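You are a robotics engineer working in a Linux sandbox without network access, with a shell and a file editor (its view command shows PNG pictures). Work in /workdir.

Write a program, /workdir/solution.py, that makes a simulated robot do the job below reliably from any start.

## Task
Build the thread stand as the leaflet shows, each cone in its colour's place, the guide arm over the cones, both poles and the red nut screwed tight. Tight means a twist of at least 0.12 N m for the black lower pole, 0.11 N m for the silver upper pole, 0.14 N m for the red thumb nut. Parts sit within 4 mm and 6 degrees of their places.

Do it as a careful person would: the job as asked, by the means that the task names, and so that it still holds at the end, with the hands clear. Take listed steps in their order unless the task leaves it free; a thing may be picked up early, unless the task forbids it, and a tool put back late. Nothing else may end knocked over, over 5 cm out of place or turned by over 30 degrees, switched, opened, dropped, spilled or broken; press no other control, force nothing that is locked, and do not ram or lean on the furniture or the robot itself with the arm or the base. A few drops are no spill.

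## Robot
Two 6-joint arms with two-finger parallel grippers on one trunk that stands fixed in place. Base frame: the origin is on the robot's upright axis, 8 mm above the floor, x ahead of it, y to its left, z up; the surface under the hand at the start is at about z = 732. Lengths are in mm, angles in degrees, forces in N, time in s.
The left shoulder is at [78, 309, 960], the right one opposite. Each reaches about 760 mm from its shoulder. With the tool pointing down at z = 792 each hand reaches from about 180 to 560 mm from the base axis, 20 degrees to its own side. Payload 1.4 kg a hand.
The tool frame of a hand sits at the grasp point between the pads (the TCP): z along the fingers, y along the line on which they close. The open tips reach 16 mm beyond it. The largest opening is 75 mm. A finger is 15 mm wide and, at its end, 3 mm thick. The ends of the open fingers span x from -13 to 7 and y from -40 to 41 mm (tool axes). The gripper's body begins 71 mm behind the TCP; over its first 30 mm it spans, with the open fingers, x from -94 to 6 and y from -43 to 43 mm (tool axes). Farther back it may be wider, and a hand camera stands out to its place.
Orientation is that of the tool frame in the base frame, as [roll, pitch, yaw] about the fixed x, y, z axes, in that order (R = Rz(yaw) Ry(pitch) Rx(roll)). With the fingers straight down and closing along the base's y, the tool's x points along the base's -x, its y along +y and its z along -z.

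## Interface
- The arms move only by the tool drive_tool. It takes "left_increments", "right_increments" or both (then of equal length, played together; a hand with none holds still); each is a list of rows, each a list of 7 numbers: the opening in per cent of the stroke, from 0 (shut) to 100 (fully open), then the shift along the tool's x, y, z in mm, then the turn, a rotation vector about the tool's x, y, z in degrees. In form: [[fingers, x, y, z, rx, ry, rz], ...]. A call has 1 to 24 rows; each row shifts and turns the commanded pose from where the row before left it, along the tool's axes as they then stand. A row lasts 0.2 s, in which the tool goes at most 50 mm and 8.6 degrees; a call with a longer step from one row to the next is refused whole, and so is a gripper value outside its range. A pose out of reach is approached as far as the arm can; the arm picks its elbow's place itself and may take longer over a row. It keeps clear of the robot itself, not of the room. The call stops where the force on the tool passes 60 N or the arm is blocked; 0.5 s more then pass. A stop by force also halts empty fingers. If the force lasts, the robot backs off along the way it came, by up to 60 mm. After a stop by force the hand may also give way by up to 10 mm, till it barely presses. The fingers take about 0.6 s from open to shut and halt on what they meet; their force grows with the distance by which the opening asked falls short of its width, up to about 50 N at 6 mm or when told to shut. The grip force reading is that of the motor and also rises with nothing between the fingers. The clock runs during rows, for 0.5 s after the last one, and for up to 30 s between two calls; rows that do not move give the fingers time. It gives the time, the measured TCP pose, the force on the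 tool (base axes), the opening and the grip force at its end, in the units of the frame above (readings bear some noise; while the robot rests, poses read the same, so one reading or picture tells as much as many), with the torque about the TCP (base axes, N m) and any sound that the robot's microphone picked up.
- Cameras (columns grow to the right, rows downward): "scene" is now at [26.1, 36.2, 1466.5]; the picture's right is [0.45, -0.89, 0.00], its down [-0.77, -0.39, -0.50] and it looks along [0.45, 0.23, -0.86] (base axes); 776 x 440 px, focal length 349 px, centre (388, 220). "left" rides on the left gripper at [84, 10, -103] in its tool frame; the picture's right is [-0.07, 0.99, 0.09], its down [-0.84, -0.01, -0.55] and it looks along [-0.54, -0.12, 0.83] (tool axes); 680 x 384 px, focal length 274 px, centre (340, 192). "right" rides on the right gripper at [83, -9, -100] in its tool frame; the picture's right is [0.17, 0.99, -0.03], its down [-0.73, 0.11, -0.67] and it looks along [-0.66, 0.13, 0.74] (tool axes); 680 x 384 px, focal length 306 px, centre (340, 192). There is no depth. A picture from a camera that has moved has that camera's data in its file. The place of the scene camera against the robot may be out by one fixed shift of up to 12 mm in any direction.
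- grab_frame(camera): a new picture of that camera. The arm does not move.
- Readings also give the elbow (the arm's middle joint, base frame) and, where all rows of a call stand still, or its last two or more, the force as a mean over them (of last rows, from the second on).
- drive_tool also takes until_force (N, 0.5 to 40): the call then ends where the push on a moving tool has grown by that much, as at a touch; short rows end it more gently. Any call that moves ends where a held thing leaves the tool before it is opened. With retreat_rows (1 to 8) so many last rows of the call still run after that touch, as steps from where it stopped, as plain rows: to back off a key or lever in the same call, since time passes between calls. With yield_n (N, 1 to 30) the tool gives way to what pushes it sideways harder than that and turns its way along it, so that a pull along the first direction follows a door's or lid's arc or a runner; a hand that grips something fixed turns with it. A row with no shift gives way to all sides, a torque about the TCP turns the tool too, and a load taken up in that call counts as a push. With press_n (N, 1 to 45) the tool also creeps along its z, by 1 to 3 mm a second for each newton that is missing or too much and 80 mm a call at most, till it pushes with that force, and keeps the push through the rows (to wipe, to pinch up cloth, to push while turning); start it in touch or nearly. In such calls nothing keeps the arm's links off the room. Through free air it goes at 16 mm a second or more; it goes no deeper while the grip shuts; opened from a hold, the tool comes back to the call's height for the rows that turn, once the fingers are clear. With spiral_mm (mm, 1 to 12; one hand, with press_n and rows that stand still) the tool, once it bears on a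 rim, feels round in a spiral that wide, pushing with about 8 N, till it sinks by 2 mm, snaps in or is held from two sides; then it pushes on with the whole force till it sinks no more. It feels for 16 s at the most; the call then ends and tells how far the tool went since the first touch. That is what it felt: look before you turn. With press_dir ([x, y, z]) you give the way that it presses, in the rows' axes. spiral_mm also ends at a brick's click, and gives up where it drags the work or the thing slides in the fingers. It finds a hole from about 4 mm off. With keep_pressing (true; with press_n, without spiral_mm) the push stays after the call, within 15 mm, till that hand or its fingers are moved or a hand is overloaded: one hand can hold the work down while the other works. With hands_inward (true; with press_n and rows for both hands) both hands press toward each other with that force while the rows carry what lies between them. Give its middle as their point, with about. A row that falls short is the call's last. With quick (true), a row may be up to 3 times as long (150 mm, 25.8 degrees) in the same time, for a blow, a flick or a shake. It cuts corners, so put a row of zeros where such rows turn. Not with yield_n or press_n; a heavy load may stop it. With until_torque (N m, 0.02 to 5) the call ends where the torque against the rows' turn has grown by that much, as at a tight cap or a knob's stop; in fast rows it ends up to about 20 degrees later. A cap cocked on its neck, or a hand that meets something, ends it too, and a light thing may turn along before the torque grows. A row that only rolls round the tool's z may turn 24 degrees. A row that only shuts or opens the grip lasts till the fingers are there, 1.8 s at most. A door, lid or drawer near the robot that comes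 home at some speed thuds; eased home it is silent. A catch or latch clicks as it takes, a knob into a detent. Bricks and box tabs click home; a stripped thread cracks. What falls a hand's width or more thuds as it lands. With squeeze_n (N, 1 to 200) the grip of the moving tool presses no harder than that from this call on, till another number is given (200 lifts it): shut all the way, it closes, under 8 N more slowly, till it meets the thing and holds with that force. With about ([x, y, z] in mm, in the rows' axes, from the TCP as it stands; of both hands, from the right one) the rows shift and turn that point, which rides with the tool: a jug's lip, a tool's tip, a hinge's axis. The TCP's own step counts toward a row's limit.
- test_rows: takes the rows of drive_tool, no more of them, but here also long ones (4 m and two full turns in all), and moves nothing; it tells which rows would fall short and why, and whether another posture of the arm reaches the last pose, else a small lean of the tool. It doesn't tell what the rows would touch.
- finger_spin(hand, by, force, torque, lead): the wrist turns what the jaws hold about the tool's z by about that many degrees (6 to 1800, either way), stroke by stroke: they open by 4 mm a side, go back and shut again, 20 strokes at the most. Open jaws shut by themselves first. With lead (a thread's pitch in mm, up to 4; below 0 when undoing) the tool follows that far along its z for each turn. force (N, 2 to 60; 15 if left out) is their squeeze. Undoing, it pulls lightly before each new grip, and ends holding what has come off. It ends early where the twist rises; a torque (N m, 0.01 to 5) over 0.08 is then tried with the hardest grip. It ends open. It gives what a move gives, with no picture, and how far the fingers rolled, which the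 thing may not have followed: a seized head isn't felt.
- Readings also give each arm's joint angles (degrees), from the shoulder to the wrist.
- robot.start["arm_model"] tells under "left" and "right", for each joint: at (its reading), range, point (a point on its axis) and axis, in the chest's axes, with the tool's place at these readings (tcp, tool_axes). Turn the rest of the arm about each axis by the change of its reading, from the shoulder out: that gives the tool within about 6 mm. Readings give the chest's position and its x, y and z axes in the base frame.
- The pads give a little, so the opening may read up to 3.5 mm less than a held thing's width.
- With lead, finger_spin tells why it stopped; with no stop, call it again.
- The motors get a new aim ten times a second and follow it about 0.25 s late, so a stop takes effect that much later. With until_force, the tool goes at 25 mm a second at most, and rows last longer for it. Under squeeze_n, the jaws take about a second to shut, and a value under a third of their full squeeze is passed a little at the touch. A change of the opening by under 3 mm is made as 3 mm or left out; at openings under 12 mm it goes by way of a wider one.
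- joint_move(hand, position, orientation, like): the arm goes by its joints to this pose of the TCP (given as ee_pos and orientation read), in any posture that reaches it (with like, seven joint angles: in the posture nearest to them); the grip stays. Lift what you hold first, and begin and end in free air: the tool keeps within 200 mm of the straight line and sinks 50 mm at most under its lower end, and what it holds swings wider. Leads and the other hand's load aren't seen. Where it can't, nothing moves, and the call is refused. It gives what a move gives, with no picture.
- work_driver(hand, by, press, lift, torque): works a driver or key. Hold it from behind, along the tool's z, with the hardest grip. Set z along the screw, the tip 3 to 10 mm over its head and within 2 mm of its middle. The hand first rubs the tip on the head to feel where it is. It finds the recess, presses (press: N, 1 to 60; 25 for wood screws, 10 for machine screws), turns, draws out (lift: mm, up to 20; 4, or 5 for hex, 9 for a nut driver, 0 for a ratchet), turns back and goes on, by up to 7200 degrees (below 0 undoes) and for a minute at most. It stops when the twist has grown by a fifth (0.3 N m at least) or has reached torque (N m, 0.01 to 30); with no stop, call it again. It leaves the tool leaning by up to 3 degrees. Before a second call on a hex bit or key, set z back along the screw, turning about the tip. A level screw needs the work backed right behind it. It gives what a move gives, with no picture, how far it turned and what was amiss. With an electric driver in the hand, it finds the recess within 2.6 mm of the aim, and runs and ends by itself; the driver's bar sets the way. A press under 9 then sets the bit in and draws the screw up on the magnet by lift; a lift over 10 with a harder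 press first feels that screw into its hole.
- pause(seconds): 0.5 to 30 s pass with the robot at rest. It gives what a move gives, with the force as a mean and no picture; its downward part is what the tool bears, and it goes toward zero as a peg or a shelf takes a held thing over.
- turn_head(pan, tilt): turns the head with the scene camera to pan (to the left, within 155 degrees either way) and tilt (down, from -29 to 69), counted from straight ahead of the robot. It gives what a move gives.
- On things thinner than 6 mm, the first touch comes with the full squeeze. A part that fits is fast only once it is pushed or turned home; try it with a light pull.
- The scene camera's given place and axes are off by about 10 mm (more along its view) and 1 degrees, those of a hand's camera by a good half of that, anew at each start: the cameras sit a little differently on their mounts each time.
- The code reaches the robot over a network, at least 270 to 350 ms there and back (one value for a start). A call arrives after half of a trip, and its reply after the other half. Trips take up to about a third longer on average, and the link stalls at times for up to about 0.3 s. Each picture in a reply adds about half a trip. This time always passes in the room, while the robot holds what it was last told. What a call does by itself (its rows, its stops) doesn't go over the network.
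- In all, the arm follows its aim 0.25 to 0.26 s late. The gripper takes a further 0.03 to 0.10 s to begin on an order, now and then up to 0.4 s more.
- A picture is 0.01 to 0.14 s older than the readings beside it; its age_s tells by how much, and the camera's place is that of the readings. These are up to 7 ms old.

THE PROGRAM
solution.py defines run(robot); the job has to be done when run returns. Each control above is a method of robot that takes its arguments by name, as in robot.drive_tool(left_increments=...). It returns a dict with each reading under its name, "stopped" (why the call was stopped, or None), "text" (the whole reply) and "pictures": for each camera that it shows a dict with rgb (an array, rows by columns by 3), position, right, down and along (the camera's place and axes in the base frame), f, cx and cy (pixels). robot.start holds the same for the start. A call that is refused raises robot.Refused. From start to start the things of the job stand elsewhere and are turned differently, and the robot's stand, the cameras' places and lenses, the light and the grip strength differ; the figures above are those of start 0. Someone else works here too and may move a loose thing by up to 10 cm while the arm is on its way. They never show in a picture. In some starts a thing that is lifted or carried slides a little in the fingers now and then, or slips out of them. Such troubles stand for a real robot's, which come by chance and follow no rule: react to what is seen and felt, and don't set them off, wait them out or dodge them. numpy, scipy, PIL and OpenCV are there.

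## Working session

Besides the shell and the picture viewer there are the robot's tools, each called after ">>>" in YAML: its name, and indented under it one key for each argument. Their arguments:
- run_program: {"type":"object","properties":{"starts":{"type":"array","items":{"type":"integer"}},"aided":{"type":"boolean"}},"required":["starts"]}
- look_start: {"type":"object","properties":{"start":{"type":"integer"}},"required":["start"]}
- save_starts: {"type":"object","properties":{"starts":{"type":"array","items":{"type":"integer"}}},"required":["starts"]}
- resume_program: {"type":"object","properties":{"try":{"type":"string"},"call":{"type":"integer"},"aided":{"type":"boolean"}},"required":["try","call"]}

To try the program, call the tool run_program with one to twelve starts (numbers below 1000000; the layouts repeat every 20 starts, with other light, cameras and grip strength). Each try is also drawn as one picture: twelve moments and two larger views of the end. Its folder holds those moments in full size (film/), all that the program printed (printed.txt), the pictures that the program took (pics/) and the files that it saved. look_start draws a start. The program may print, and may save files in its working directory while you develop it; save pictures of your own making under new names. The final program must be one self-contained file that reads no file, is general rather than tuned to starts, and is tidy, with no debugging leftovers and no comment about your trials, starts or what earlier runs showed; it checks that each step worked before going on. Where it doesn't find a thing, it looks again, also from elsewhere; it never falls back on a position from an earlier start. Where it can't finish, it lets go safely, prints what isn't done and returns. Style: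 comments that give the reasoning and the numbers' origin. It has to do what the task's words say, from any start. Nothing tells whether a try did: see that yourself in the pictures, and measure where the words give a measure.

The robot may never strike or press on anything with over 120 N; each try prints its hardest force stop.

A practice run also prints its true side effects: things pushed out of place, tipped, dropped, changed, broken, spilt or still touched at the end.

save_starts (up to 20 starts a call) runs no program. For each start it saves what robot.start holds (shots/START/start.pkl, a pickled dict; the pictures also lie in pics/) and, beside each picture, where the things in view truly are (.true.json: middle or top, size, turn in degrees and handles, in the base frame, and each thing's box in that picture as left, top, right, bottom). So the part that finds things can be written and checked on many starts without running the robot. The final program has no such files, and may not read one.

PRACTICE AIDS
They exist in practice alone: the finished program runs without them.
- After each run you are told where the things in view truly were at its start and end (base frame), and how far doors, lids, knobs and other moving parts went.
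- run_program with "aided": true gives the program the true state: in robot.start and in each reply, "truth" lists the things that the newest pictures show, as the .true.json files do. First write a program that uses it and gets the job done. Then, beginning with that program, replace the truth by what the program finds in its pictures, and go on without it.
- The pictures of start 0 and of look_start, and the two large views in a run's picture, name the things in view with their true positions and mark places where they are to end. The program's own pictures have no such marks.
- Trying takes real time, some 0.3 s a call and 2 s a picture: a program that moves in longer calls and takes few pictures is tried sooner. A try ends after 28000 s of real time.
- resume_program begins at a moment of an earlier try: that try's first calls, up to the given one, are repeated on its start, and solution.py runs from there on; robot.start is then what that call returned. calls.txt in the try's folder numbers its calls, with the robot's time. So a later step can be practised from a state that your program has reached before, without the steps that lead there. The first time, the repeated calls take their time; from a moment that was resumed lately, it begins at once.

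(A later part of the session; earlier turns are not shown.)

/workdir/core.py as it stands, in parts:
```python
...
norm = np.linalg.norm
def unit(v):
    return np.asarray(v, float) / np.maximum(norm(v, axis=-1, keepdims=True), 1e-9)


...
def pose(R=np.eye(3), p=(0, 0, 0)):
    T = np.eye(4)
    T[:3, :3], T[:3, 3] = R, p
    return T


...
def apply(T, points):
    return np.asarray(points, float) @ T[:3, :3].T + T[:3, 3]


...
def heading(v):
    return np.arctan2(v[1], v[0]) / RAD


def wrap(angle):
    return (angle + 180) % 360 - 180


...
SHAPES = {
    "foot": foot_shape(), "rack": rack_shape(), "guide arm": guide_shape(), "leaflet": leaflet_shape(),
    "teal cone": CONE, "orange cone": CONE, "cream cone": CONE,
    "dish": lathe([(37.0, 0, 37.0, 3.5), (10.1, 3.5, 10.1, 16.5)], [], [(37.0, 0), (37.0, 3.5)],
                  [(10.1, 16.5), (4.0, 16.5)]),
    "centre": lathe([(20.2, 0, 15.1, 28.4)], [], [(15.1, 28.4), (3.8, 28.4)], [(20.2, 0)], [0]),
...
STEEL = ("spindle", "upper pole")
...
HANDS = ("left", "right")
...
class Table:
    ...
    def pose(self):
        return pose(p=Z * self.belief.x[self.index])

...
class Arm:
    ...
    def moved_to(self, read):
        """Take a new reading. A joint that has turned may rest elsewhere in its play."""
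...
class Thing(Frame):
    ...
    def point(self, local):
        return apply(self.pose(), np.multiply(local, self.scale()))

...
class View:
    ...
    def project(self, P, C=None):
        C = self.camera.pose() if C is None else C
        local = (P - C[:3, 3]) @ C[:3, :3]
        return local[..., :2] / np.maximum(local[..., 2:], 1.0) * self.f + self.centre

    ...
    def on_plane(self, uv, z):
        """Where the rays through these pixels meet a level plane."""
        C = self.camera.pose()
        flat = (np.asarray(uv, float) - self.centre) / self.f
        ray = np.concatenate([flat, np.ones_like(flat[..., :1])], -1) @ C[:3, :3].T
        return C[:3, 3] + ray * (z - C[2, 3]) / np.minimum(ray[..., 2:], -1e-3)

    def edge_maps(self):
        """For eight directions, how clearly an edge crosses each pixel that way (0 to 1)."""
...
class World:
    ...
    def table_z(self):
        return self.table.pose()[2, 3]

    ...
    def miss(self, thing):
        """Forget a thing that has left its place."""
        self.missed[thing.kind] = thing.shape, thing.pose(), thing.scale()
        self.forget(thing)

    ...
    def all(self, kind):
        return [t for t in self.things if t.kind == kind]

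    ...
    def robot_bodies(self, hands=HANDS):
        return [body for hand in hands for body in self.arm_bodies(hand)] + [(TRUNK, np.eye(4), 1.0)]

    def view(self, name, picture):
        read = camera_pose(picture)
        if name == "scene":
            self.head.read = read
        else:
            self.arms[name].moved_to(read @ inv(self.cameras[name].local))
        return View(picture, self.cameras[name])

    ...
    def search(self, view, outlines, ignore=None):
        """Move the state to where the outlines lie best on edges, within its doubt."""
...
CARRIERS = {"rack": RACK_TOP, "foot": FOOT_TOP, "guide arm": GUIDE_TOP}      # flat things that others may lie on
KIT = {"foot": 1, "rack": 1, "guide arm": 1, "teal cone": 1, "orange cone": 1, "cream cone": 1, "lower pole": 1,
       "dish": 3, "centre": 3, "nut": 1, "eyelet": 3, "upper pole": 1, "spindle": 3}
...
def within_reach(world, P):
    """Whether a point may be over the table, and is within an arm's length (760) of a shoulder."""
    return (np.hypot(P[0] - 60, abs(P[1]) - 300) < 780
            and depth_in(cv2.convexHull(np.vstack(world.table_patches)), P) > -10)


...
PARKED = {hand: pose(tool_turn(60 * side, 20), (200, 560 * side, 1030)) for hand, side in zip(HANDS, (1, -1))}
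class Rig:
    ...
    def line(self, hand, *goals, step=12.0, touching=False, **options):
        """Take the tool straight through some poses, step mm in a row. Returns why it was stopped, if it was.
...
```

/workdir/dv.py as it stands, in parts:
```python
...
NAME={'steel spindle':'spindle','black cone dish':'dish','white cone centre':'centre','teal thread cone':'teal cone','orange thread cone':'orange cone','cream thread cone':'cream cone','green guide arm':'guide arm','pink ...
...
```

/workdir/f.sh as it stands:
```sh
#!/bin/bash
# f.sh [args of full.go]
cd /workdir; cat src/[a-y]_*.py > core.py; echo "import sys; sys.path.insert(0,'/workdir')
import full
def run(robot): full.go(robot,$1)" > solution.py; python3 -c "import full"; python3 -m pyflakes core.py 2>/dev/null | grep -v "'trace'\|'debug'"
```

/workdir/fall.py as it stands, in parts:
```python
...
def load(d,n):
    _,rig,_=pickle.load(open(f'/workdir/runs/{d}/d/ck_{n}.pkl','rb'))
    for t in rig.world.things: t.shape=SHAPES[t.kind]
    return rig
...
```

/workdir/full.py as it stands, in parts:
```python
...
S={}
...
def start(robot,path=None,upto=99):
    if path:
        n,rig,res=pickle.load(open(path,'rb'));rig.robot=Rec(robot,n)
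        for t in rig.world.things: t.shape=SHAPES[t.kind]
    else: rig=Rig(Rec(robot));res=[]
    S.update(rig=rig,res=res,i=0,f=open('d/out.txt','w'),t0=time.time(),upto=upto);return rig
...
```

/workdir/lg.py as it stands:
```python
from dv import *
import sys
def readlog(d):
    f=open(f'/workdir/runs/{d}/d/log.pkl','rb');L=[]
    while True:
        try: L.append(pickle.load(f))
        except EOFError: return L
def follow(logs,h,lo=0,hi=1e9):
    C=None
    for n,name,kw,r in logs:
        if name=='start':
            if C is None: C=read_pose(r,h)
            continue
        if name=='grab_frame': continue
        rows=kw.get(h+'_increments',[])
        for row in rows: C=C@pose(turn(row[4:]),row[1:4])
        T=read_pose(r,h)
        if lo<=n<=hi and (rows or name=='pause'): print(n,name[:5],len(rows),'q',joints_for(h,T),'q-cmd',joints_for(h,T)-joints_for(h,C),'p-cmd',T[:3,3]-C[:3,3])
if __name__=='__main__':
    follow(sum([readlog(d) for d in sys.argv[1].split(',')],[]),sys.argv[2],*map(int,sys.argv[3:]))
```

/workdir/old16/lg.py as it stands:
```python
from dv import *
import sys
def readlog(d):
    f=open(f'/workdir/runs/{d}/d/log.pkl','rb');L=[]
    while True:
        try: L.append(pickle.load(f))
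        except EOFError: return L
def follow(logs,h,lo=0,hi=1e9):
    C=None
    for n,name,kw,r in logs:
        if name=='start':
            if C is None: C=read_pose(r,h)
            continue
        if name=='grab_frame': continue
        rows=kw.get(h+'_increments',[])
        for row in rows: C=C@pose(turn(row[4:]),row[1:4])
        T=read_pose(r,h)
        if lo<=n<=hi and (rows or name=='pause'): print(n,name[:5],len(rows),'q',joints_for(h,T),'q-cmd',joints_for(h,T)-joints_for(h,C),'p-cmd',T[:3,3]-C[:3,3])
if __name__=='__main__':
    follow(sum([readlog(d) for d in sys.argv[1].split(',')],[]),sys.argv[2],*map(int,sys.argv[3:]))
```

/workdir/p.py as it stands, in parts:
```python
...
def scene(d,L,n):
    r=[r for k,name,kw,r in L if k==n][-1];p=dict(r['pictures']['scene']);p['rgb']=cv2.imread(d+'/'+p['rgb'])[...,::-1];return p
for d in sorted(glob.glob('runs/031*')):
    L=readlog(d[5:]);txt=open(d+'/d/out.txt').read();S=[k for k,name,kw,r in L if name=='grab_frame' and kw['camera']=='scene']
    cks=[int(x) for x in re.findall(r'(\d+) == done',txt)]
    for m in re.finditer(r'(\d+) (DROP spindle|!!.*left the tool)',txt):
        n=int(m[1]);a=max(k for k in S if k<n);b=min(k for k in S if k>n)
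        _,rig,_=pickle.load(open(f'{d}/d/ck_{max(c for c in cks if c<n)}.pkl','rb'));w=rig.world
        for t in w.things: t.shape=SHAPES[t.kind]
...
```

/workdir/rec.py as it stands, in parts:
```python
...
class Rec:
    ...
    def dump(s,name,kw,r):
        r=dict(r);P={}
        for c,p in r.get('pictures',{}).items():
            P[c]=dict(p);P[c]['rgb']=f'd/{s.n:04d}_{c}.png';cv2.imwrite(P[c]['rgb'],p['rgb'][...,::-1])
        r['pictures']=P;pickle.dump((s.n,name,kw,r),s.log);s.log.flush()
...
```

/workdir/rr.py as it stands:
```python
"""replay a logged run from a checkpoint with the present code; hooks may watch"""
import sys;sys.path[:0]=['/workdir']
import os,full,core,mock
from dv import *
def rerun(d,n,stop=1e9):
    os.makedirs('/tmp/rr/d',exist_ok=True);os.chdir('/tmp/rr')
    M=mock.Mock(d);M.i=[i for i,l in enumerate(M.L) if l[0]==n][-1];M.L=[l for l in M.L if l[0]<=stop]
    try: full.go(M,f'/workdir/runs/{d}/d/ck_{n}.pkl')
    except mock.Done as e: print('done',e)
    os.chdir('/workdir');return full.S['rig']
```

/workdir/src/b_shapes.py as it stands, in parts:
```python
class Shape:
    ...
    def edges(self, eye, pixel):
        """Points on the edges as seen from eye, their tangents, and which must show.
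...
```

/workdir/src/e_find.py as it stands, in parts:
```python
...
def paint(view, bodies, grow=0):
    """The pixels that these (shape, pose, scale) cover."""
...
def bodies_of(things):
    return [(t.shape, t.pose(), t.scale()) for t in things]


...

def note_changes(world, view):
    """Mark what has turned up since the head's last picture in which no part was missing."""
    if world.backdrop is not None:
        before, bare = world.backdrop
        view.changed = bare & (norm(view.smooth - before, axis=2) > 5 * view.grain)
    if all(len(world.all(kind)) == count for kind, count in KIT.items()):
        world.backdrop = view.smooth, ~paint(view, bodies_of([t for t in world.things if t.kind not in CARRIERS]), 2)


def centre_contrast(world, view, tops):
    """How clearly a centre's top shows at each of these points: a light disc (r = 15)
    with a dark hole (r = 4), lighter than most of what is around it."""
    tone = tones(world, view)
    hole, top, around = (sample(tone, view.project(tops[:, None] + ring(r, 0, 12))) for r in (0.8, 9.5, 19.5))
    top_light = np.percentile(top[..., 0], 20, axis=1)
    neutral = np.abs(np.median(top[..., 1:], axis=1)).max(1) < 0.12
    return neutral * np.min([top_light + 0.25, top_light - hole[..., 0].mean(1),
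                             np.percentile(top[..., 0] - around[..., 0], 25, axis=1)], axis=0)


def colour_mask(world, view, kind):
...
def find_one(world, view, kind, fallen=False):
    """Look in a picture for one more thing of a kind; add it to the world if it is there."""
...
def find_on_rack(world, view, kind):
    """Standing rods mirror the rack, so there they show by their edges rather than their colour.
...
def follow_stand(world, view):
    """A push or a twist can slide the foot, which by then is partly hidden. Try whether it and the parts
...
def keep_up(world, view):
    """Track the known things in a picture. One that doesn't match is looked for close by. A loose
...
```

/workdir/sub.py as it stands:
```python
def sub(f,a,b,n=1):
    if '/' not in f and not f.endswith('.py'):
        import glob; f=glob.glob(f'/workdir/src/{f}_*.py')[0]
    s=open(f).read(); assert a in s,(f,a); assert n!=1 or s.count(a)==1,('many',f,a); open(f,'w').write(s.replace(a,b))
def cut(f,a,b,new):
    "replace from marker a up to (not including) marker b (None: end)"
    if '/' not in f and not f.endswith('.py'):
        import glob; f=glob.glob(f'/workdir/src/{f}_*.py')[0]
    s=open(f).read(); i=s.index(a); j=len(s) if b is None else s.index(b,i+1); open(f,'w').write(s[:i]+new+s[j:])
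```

View /workdir/m.png

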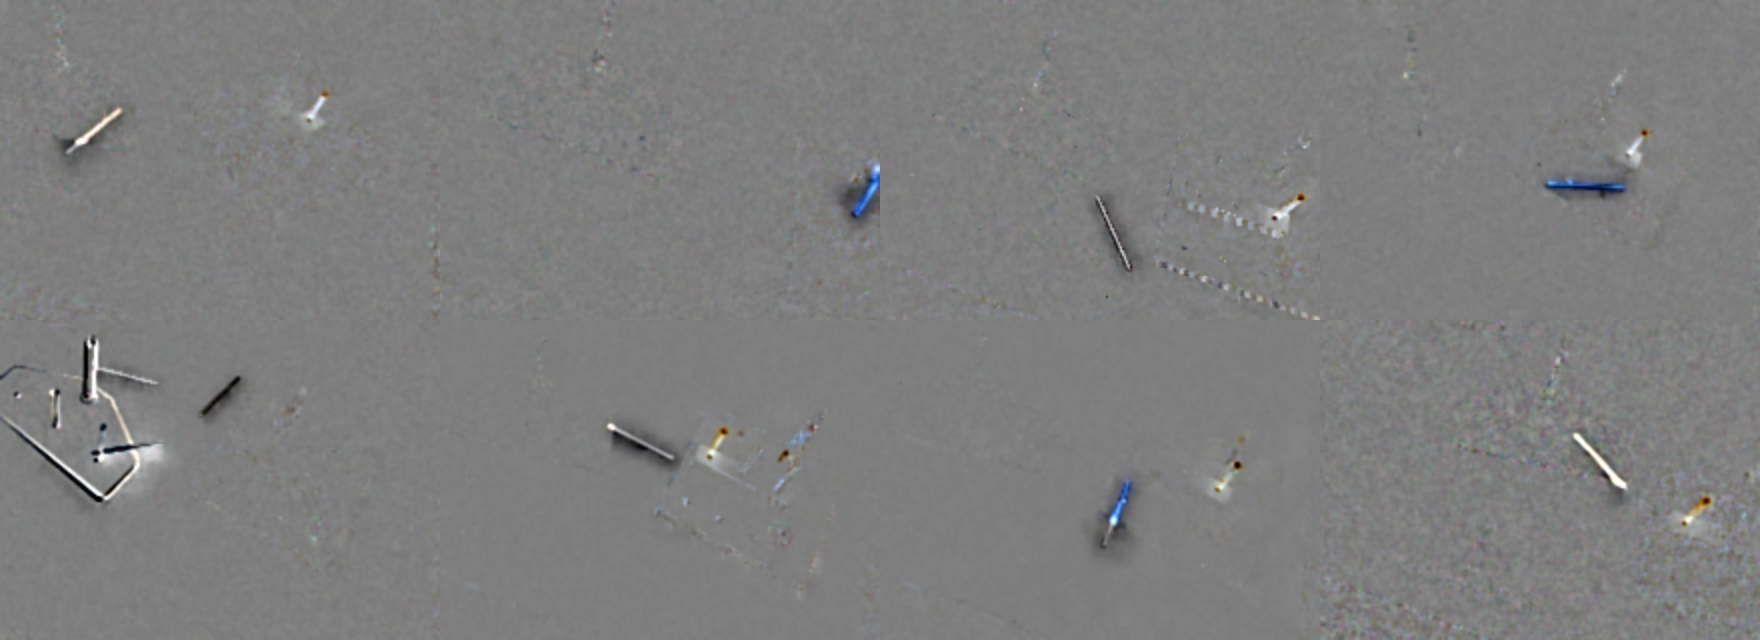

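```bash
cd /workdir; cat > p2.py <<'E'
from sub import *
cut('e','def note_changes','def centre_contrast','''def note_changes(world, view):
    """Mark what has turned up since the head's last picture in which no part was missing.
    Shadows don't count: they are darker than before and have no sharp edges."""
    logs = np.log(view.smooth + 20)
    if world.backdrop is not None:
        change, bare, square = logs - world.backdrop[0], world.backdrop[1], np.ones((3, 3), np.uint8)
        steep = norm(cv2.morphologyEx(change, cv2.MORPH_GRADIENT, square), axis=2)
        sharp = cv2.dilate((steep > 0.12 + 2 * np.median(steep)).astype(np.uint8), square)
        view.changed = bare & ((cv2.erode(sharp, square, iterations=2) > 0) | (change.min(2) > 0.1))
    if all(len(world.all(kind)) == count for kind, count in KIT.items()):
        world.backdrop = logs, ~paint(view, bodies_of([t for t in world.things if t.kind not in CARRIERS]), 2)


''')
E
python3 p2.py; ./f.sh; cat > hd.py <<'E'
"""head's guess for dropped parts"""
from lg import *
import re
ims=[]
def scene(d,L,n):
    r=[r for k,name,kw,r in L if k==n][-1];p=dict(r['pictures']['scene']);p['rgb']=cv2.imread(d+'/'+p['rgb'])[...,::-1];return p
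for d in sorted(glob.glob('runs/031*')):
    L=readlog(d[5:]);txt=open(d+'/d/out.txt').read();S=[k for k,name,kw,r in L if name=='grab_frame' and kw['camera']=='scene']
    cks=[int(x) for x in re.findall(r'(\d+) == done',txt)]
    for m in re.finditer(r'(\d+) (DROP spindle)',txt):
        n=int(m[1]);a=max(k for k in S if k<n);b=min(k for k in S if k>n)
        _,rig,_=pickle.load(open(f'{d}/d/ck_{max(c for c in cks if c<n)}.pkl','rb'));w=rig.world;w.table_patches=[w.table_top];w.phantoms=[]
        for t in w.things: t.shape=SHAPES[t.kind]
        for h in HANDS: w.arms[h].moved_to(PARKED[h])
        va=w.view('scene',scene(d,L,a));follow_stand.__globals__['debug']=lambda *a:0;keep_up(w,va);w.backdrop=np.log(va.smooth+20),~paint(va,bodies_of([t for t in w.things if t.kind not in CARRIERS]),2)
        at=np.array(re.findall(r'\d+ spindle \[(.*?)\]',txt[:m.start()])[-1].split(),float);t=min(w.all('spindle'),key=lambda t:norm(t.pose()[:3,3]-at))
        if norm(t.pose()[:3,3]-at)<10: w.miss(t)
        vb=w.view('scene',scene(d,L,b));keep_up(w,vb);note_changes(w,vb)
        t=find_on_rack(w,vb,'spindle');r=t is not None;t=t or find_one(w,vb,'spindle',True)
        im=vb.rgb[...,::-1].astype(np.uint8).copy();im[vb.changed]=(0,0,255);im=cv2.resize(im,None,fx=2,fy=2)
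        if t: cv2.line(im,*[tuple(x) for x in ((vb.project(t.point([[0,0,0],[0,0,104]]))+.5)*2).astype(int).tolist()],(0,255,255),1)
        cv2.putText(im,'%s %d %s %.2f'%(d[-3:],b,r,t.support if t else 0),(690,300),0,.8,(255,0,0),2);ims.append(cv2.resize(im[270:650,670:1220],None,fx=.7,fy=.7,interpolation=cv2.INTER_AREA))
ims+=[ims[0]*0]*(-len(ims)%5)
cv2.imwrite('m.png',np.vstack([np.hstack(ims[i:i+5]) for i in range(0,len(ims),5)]))
E
python3 hd.py
```

```text
(no output)
```

View /workdir/m.png

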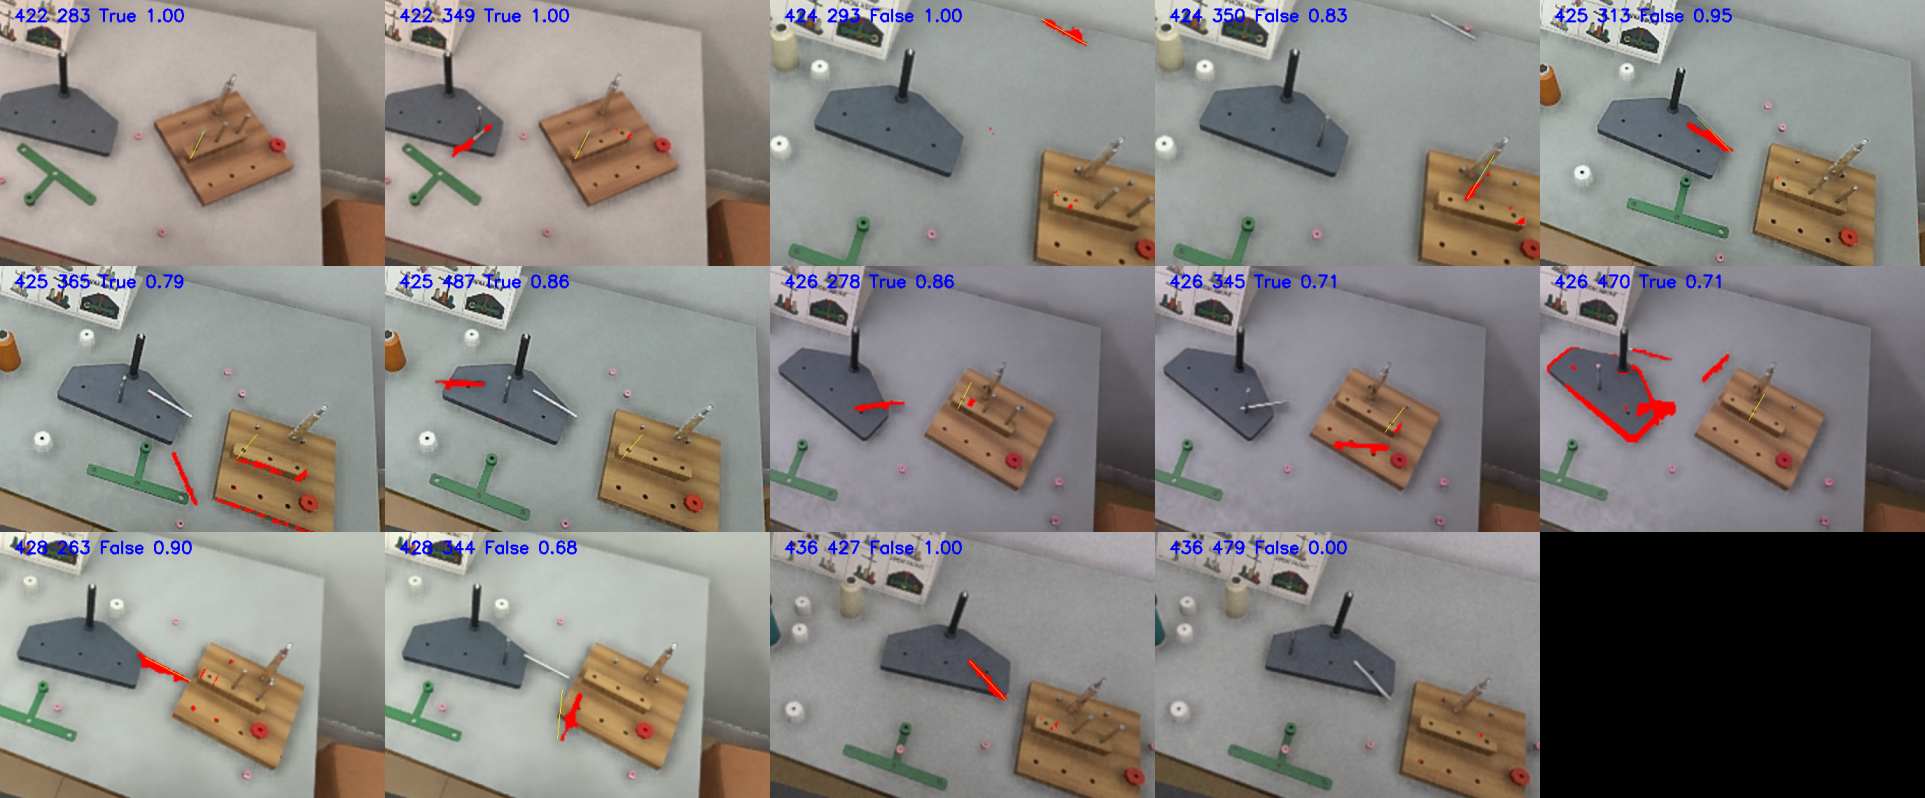

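```bash
cd /workdir; cat > rod.py <<'E'
from core import *
def rod_merits(view, kind, scale, middles, axes):
    C, shape = view.camera.pose(), SHAPES[kind]
    heights = np.linspace(2, shape.high[2] - 2, 16)
    radii = np.array([next(s.r0 for s in shape.solids if z < s.z1) for z in heights])
    P = middles[:, None] + scale * axes[:, None] * (heights - shape.middle[2])[:, None]
    side = scale * unit(np.cross(axes, middles - C[:3, 3]))[:, None] * radii[:, None]
    uv = view.project(P, C)
    side = view.project(P + side, C) - uv
    way = np.round(np.arctan2(*(uv[:, -1] - uv[:, 0]).T) / np.pi * -8).astype(int)[:, None] % 8
    maps=view.edge_maps()
    def edges(across):
        at = np.clip(np.round(uv + across), 0, view.size - 1).astype(int)
        return maps[way, at[..., 1], at[..., 0]]
    inside = np.array([edges(k * side) for k in (-1, -0.6, -0.2, 0.2, 0.6, 1)])
    outside = np.array([edges(k * (side + 4 * unit(side))) for k in (-1, 1)])
    return (inside.mean(0) + np.sqrt(inside[0] * inside[-1]) - outside.mean(0)).mean(1)
def settle_rod(world, views, kind, middles, axes):
    random, scale = np.random.default_rng(0), world.belief.x[world.size][0]
    for width in (4, 2.5, 1.5, 1, 0.6, 0.3, 0):
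        merits = np.mean([rod_merits(view, kind, scale, middles, axes) for view in views], axis=0)
        best = np.repeat(np.argsort(-merits)[:30], 40)
        noise = width * random.normal(size=(3, len(best), 3)) * (np.arange(len(best)) % 40 > 0)[:, None]
        middles = middles[best] + noise[0] + 3 * noise[1, :, :1] * axes[best]
        axes = unit(axes[best] + noise[2] / 50)
    return merits.max(), middles[0], axes[0]
E
python3 - <<'E'
s=open('/workdir/hd.py').read()
a=s.index("        t=find_on_rack");b=s.index("        cv2.putText")
s=s[:a]+'''        from rod import *
        t0=time.time();p=scene(d,L,b);ch=np.log((vb.rgb+20)/(va.rgb+20));dv_=w.view('scene',dict(p,rgb=128+150*ch));dv_.grain=max(dv_.grain,vb.grain,2.5)
        known=~w.backdrop[1]|paint(vb,w.robot_bodies(),8)
        dv_.maps=dv_.edge_maps()*~known
        e=dv_.maps.max(0);rng=np.random.default_rng(0);uv=np.argwhere(e>0.3)[:,::-1];P=vb.on_plane(uv,w.table_z()+15);P=np.array([q for q in P if within_reach(w,q)]+[[400,0,750]])
        M=P[rng.integers(len(P),size=12000)];A=unit(rng.normal(size=M.shape)*(1,1,0.3))
        me,mid,ax=settle_rod(w,[dv_],'spindle',M,A);r='%d %.1fs'%(len(P),time.time()-t0)
        im=vb.rgb[...,::-1].astype(np.uint8).copy();im[e>0.3]=(0,0,255);im=cv2.resize(im,None,fx=2,fy=2)
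        cv2.line(im,*[tuple(x) for x in ((vb.project(mid+np.outer([-52,52],ax))+.5)*2).astype(int).tolist()],(0,255,255),1)
'''+s[b:].replace("t.support if t else 0","me")
open('/workdir/hd.py','w').write(s)
E
python3 hd.py
```

```text
(no output)
```

View /workdir/m.png

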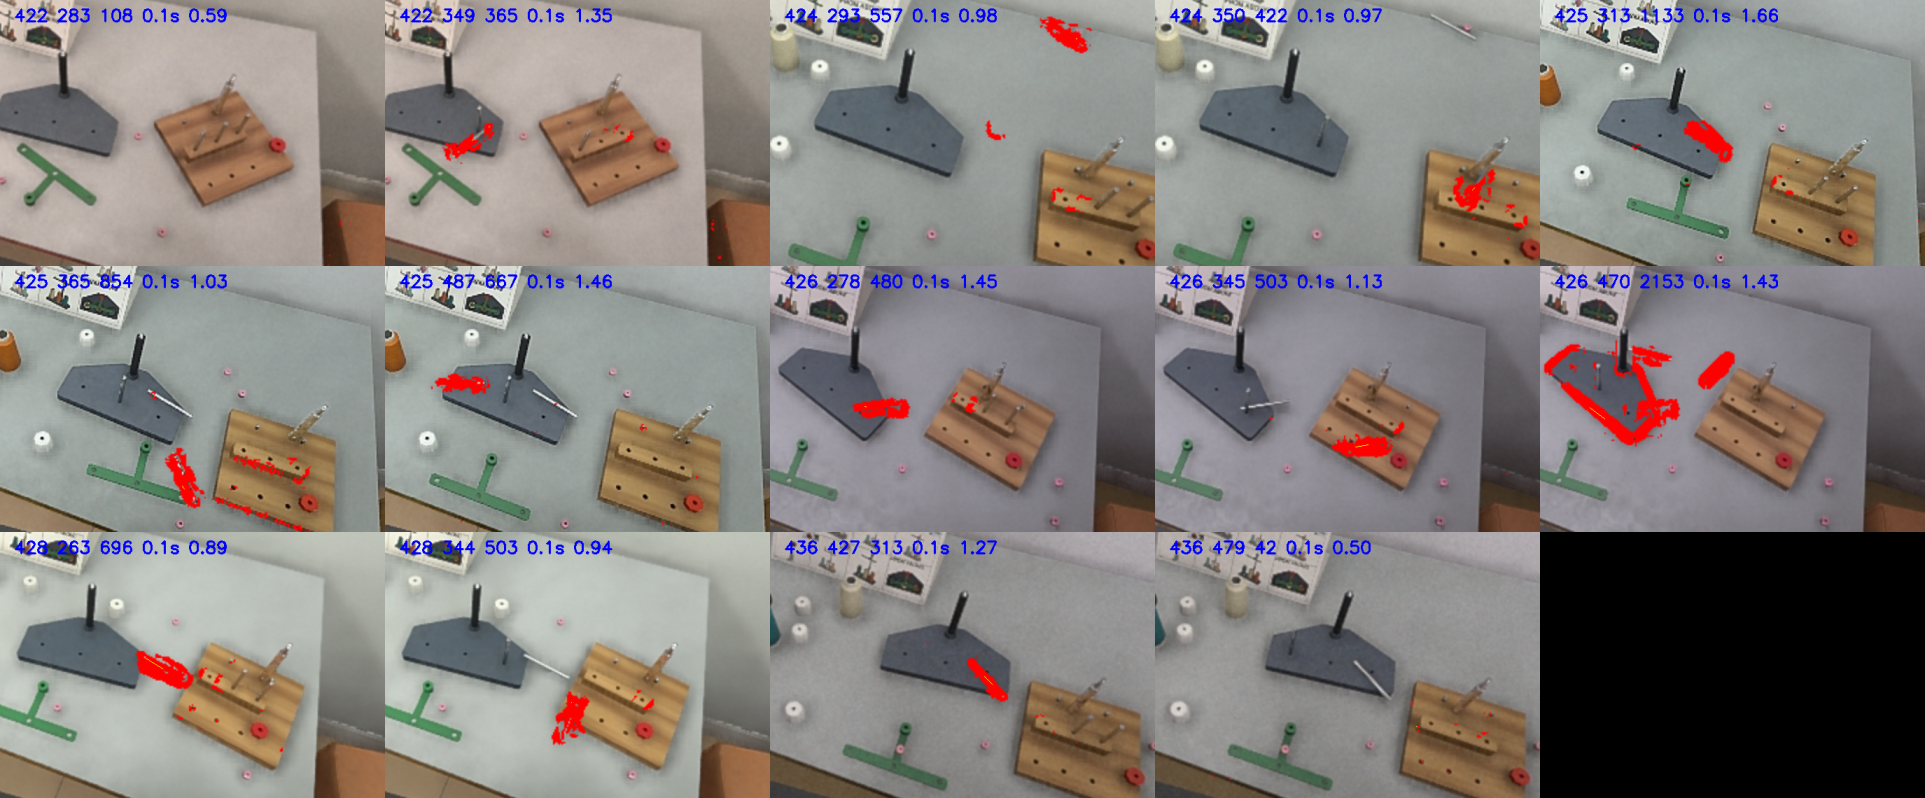

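```bash
cd /workdir; cat src_bak7/[a-y]_*.py > core.py; mkdir -p /tmp/ex; cat > p.py <<'E'
from rr import *
import re
_lp=core.likeliest_pose;cur=[0]
def lp(w,shots,kind,T):
    n=full.S['rig'].robot.n
    if kind in STEEL:
        for v,_ in shots: v.maps=None;v.tones=None
        b=w.backdrop;w.backdrop=None;pickle.dump((w,shots,kind,T),open(f'/tmp/ex/{cur[0]}_{n}.pkl','wb'));w.backdrop=b
    return _lp(w,shots,kind,T)
core.likeliest_pose=lp
full.overlay=lambda w,v:np.zeros((4,4,3),np.uint8)
for d in sys.argv[1:]:
    cur[0]=d;txt=open(f'runs/{d}/d/out.txt').read();n=int(re.search(r'(\d+) == done 6 ',txt)[1])
    rerun(d,n,600)
E
(python3 p.py 031_start422 031_start424 031_start425 > /dev/null 2>&1 &  python3 p.py 031_start426 031_start428 031_start436 2>&1 | tail -3; wait); ./f.sh; ls /tmp/ex | wc -l; du -sh /tmp/ex
```

```text
done ('diverged', 344, 'drive_tool', 'grab_frame')
failed 8 Trouble('no hand can bring a spindle to its seat')
done end
33
635M	/tmp/ex
```

```bash
cd /workdir; cat > rx.py <<'E'
from lg import *
from rod import *
logs={}
def truth(d,n,kind):
    if d not in logs: logs[d]=readlog(d)
    out=[]
    for k,name,kw,r in logs[d]:
        if n-10<=k<=n: out+=[t for t in r.get('truth',[]) if NAME.get(t['name'])==kind]
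    return out
for f in sorted(glob.glob('/tmp/ex/*.pkl')):
    w,shots,kind,T=pickle.load(open(f,'rb'));d,n=f[8:-4].rsplit('_',1);n=int(n)
    for t in w.things: t.shape=SHAPES[t.kind]
    rng=np.random.default_rng(0);t0=time.time();views=[v for v,_ in shots]
    for v,B in shots: v.maps=v.edge_maps()*~paint(v,[(s,inv(I),c) for s,I,c,t in B if (t is None or t.kind not in CARRIERS) and len(s.solids)!=2 or t is not None and t.kind in RODS],2)
    m0=apply(T,SHAPES[kind].middle);M=m0+rng.normal(size=(20000,3))*(20,20,0);M[:,2]=w.table_z()+rng.uniform(3,60,len(M));A=unit(rng.normal(size=M.shape)*(1,1,0.3))
    me,mid,ax=settle_rod(w,views,kind,M,A)
    tr=truth(d,n,kind);off=np.median([t['centre']-x.point(x.shape.middle) for t in tr for x in w.all(kind) if x.built and norm(t['centre']-x.point(x.shape.middle))<25] or [np.zeros(3)],axis=0)
    tr=[t for t in tr if 40<t['tilt']<140];t=min(tr,key=lambda t:norm(t['centre']-off-mid),default=None)
    print(d[-3:],n,len(shots),'%.2f'%me,np.array([rod_merits(v,kind,1,mid[None],ax[None])[0] for v in views]),'tilt %.0f'%(np.arccos(abs(ax[2]))/RAD),*(('| guess off %.0f'%norm(t['centre']-off-m0),'err',(t['centre']-off-mid).round(),t['tilt'],'%.0f'%(wrap(2*(heading(ax)-t['yaw']))/2)) if t else ()))
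E
python3 rx.py
```

```text
422 357 3 0.64 [0.68 0.54 0.66] tilt 79 | guess off 269 err [-43. 261. -15.] 90 74
422 367 3 0.59 [0.6  0.45 0.67] tilt 50 | guess off 294 err [-82. 247.  -6.] 90 -83
422 377 3 0.79 [0.73 0.75 0.8 ] tilt 90 | guess off 13 err [-2.  1.  1.] 90 90
422 411 3 0.64 [0.63 0.59 0.71] tilt 88 | guess off 295 err [-45. 259.  -7.] 90 69
422 421 3 0.75 [1.05 0.23 0.94] tilt 24 | guess off 73 err [10. 24. 27.] 90 -27
422 431 3 0.60 [0.57 0.47 0.72] tilt 76 | guess off 294 err [-44. 265. -19.] 90 75
422 441 3 1.01 [1.02 0.87 1.05] tilt 88 | guess off 57 err [ 66. -33.  16.] 90 7
424 358 3 1.12 [1.06 1.13 1.12] tilt 73 | guess off 95 err [ 46. -13.  20.] 74 78
424 368 3 0.99 [1.01 0.81 1.05] tilt 46 | guess off 107 err [50. 25. 18.] 74 41
424 398 3 0.90 [0.68 1.03 0.96] tilt 44 | guess off 21 err [-53.  52.  30.] 74 -59
424 428 3 1.14 [1.06 1.14 1.14] tilt 69 | guess off 92 err [53. -6. 10.] 74 75
424 457 3 0.97 [0.92 0.92 1.01] tilt 86 | guess off 11 err [-3. -0.  5.] 90 80
424 467 3 1.03 [0.99 0.97 1.06] tilt 89 | guess off 108 err [ 74. -16. -12.] 90 22
424 477 3 1.03 [0.95 1.02 1.07] tilt 68 | guess off 110 err [ 69. -17.  -3.] 90 9
425 373 3 1.19 [1.3  1.07 1.18] tilt 90 | guess off 4 err [-3. -2.  0.] 90 -89
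425 383 3 0.89 [0.85 0.96 0.85] tilt 90 | guess off 128 err [-91.  66. -16.] 90 54
425 391 3 1.15 [1.16 1.1  1.19] tilt 88 | guess off 12 err [-3. -2.  1.] 90 -89
425 401 3 0.78 [0.7  0.7  0.92] tilt 85 | guess off 7 err [-6. -0. 11.] 90 -89
425 440 3 0.98 [0.93 0.92 1.05] tilt 78 | guess off 61 err [-3. -5. -1.] 90 86
425 462 3 0.99 [0.94 0.95 1.06] tilt 84 | guess off 61 err [-3. -2.  0.] 90 89
425 495 3 1.04 [1.06 0.96 1.1 ] tilt 89 | guess off 25 err [  4. -25.  -1.] 90 -89
428 352 3 1.01 [1.14 1.01 0.83] tilt 80 | guess off 134 err [-62.  67. -25.] 90 -10
428 362 3 0.83 [0.63 0.92 0.94] tilt 52 | guess off 174 err [-137.  185.   -9.] 90 40
428 372 3 0.82 [0.68 0.89 0.89] tilt 49 | guess off 173 err [-142.  186.   -4.] 90 47
428 382 3 1.02 [1.11 1.   0.91] tilt 87 | guess off 122 err [-64.  65. -20.] 90 -9
428 416 3 0.96 [1.09 0.92 0.81] tilt 86 | guess off 146 err [-62.  67. -26.] 90 -9
428 426 3 0.90 [1.08 0.79 0.81] tilt 89 | guess off 148 err [-64.  66. -21.] 90 -7
428 436 3 0.95 [1.08 0.92 0.82] tilt 78 | guess off 145 err [-65.  62. -23.] 90 -11
436 487 3 0.95 [1.02 0.79 1.  ] tilt 86 | guess off 142 err [40. 75.  7.] 90 37
436 508 3 1.08 [0.87 1.12 1.12] tilt 90 | guess off 2 err [-1. -2.  1.] 90 88
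436 535 3 1.09 [0.9  1.15 1.1 ] tilt 89 | guess off 2 err [ 1. -0.  2.] 90 88
436 570 3 1.10 [0.95 1.13 1.1 ] tilt 90 | guess off 2 err [ 1. -0.  2.] 90 88
436 600 3 1.12 [0.91 1.19 1.18] tilt 90 | guess off 2 err [1. 0. 2.] 90 89
```

```bash
cd /workdir; cat >> rx.py <<'E'
    if '%s_%d'%(d[-3:],n) in sys.argv:
        row=[]
        for v in views:
            im=v.rgb[...,::-1].astype(np.uint8).copy();cv2.line(im,*[tuple(x) for x in v.project(mid+np.outer([-52,52],ax)).astype(int).tolist()],(0,0,255),1);row.append(im[:270,100:580])
        ims.append(np.hstack(row))
if ims: cv2.imwrite('m.png',np.vstack(ims))
E
sed -i 's/^logs={}/logs={};ims=[]/' rx.py; python3 rx.py 424_358 424_398 428_352 425_495 > /dev/null
```

```text
(no output)
```

View /workdir/m.png

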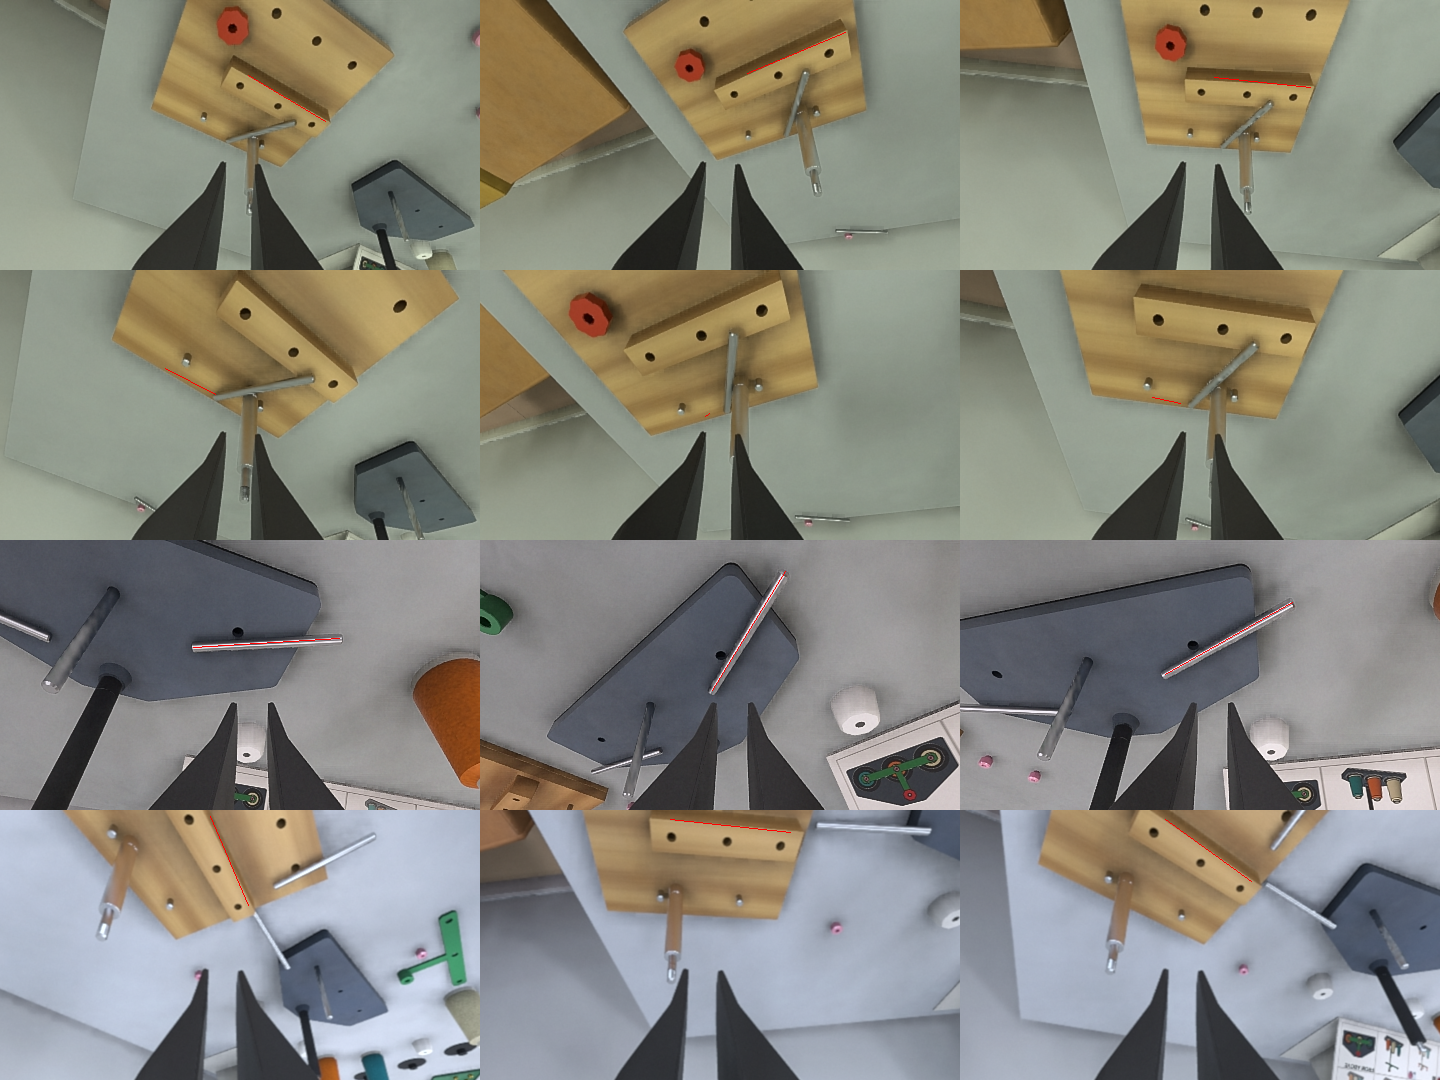

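```bash
cd /workdir; python3 - <<'E'
from sub import *
sub('rod.py','''    return (inside.mean(0) + np.sqrt(inside[0] * inside[-1]) - outside.mean(0)).mean(1)''','''    at = np.clip(np.round(uv), 0, view.size - 1).astype(int)
    long = np.minimum(1, 1.6 * norm(np.cross(axes, unit(middles - C[:3, 3])), axis=1))
    return long * ((inside.mean(0) + np.minimum(inside[0], inside[-1]) - outside.mean(0)) * view.grey[at[..., 1], at[..., 0]]).mean(1)''')
sub('rx.py',"    m0=apply","    for v in views: v.grey=~colour_mask(w,v,'rack')\n    m0=apply")
sub('rx.py',"t['yaw']))/2","t['yaw']+90))/2")
E
python3 rx.py | cut -c1-100 | awk '{ $3=""; print }'
```

```text
422 357  0.11 [0.14 0.07 0.07] tilt 57 | guess off 269 err [-79. 265. 4.] 90 -4
422 367  0.43 [0.41 0.44 0.43] tilt 83 | guess off 294 err [-139. 329. -6.] 90 76
422 377  0.74 [0.67 0.63 0.75] tilt 89 | guess off 13 err [ 1. -0. 0.] 90 0
422 411  0.28 [0.65 0.1 0.08] tilt 88 | guess off 295 err [-114. 342. -34.] 90 70
422 421  0.66 [0.79 0.32 0.78] tilt 81 | guess off 73 err [-2. 2. -1.] 90 4
422 431  0.27 [0.17 0.23 0.36] tilt 83 | guess off 294 err [-112. 343. -19.] 90 77
422 441  0.90 [0.9 0.82 0.94] tilt 81 | guess off 57 err [ 65. -34. 17.] 90 -78
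424 358  0.41 [0.47 0.37 0.34] tilt 87 | guess off 95 err [ 21. -12. -6.] 74 37
424 368  0.87 [0.89 0.88 0.79] tilt 86 | guess off 107 err [ 36. 127. 17.] 74 70
424 398  0.69 [0.7 0.64 0.64] tilt 73 | guess off 21 err [ 1. -0. 0.] 74 39
424 428  0.44 [0.44 0.45 0.35] tilt 85 | guess off 92 err [ 21. -10. -5.] 74 35
424 457  0.85 [0.66 0.92 0.87] tilt 86 | guess off 11 err [-2. 2. 4.] 90 6
424 467  0.76 [0.35 1.04 0.78] tilt 80 | guess off 108 err [ 98. -89. 4.] 90 23
424 477  0.72 [0.35 1.03 0.74] tilt 79 | guess off 110 err [ 85. -87. 0.] 90 22
425 373  1.15 [1.26 1.07 1.13] tilt 90 | guess off 4 err [-3. -1. -0.] 90 2
425 383  0.83 [0.78 0.91 0.78] tilt 88 | guess off 128 err [-91. 66. -16.] 90 -37
425 391  1.09 [1.07 1.02 1.15] tilt 89 | guess off 12 err [-3. -2. 1.] 90 2
425 401  0.72 [0.62 0.6 0.92] tilt 86 | guess off 7 err [-12. -3. 16.] 90 1
425 440  0.93 [0.84 0.95 0.97] tilt 88 | guess off 61 err [-4. -3. 2.] 90 1
425 462  0.94 [0.86 0.9 1.06] tilt 86 | guess off 61 err [-2. -2. -1.] 90 -0
425 495  0.95 [0.96 0.84 1.04] tilt 88 | guess off 25 err [ 4. -26. -1.] 90 2
428 352  0.41 [0.44 0.14 0.62] tilt 76 | guess off 188 err [-19. 83. -26.] 78 -42
428 362  0.60 [0.7 0.5 0.57] tilt 85 | guess off 174 err [-149. 176. -0.] 90 80
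428 372  0.61 [0.7 0.56 0.54] tilt 85 | guess off 173 err [-146. 176. -3.] 90 80
428 382  0.33 [0.16 0.43 0.38] tilt 86 | guess off 122 err [-70. 6. -22.] 90 85
428 416  0.41 [-0. 0.86 0.37] tilt 81 | guess off 146 err [-73. 207. -9.] 90 -7
428 426  0.36 [0. 0.83 0.24] tilt 86 | guess off 148 err [-72. 206. -11.] 90 -6
428 436  0.35 [-0. 0.87 0.18] tilt 90 | guess off 145 err [-71. 204. -12.] 90 -6
436 487  0.91 [0.92 0.78 0.95] tilt 87 | guess off 142 err [45. 74. 8.] 90 -53
436 508  1.01 [0.78 1.03 1.03] tilt 90 | guess off 2 err [-1. -2. 2.] 90 -2
436 535  1.03 [0.86 1.04 1.06] tilt 89 | guess off 2 err [ 1. -1. 0.] 90 -1
436 570  1.04 [0.86 1.1 1.04] tilt 90 | guess off 2 err [ 2. -0. 1.] 90 -1
436 600  1.06 [0.85 1.12 1.08] tilt 89 | guess off 2 err [ 2. -0. 1.] 90 -1
```

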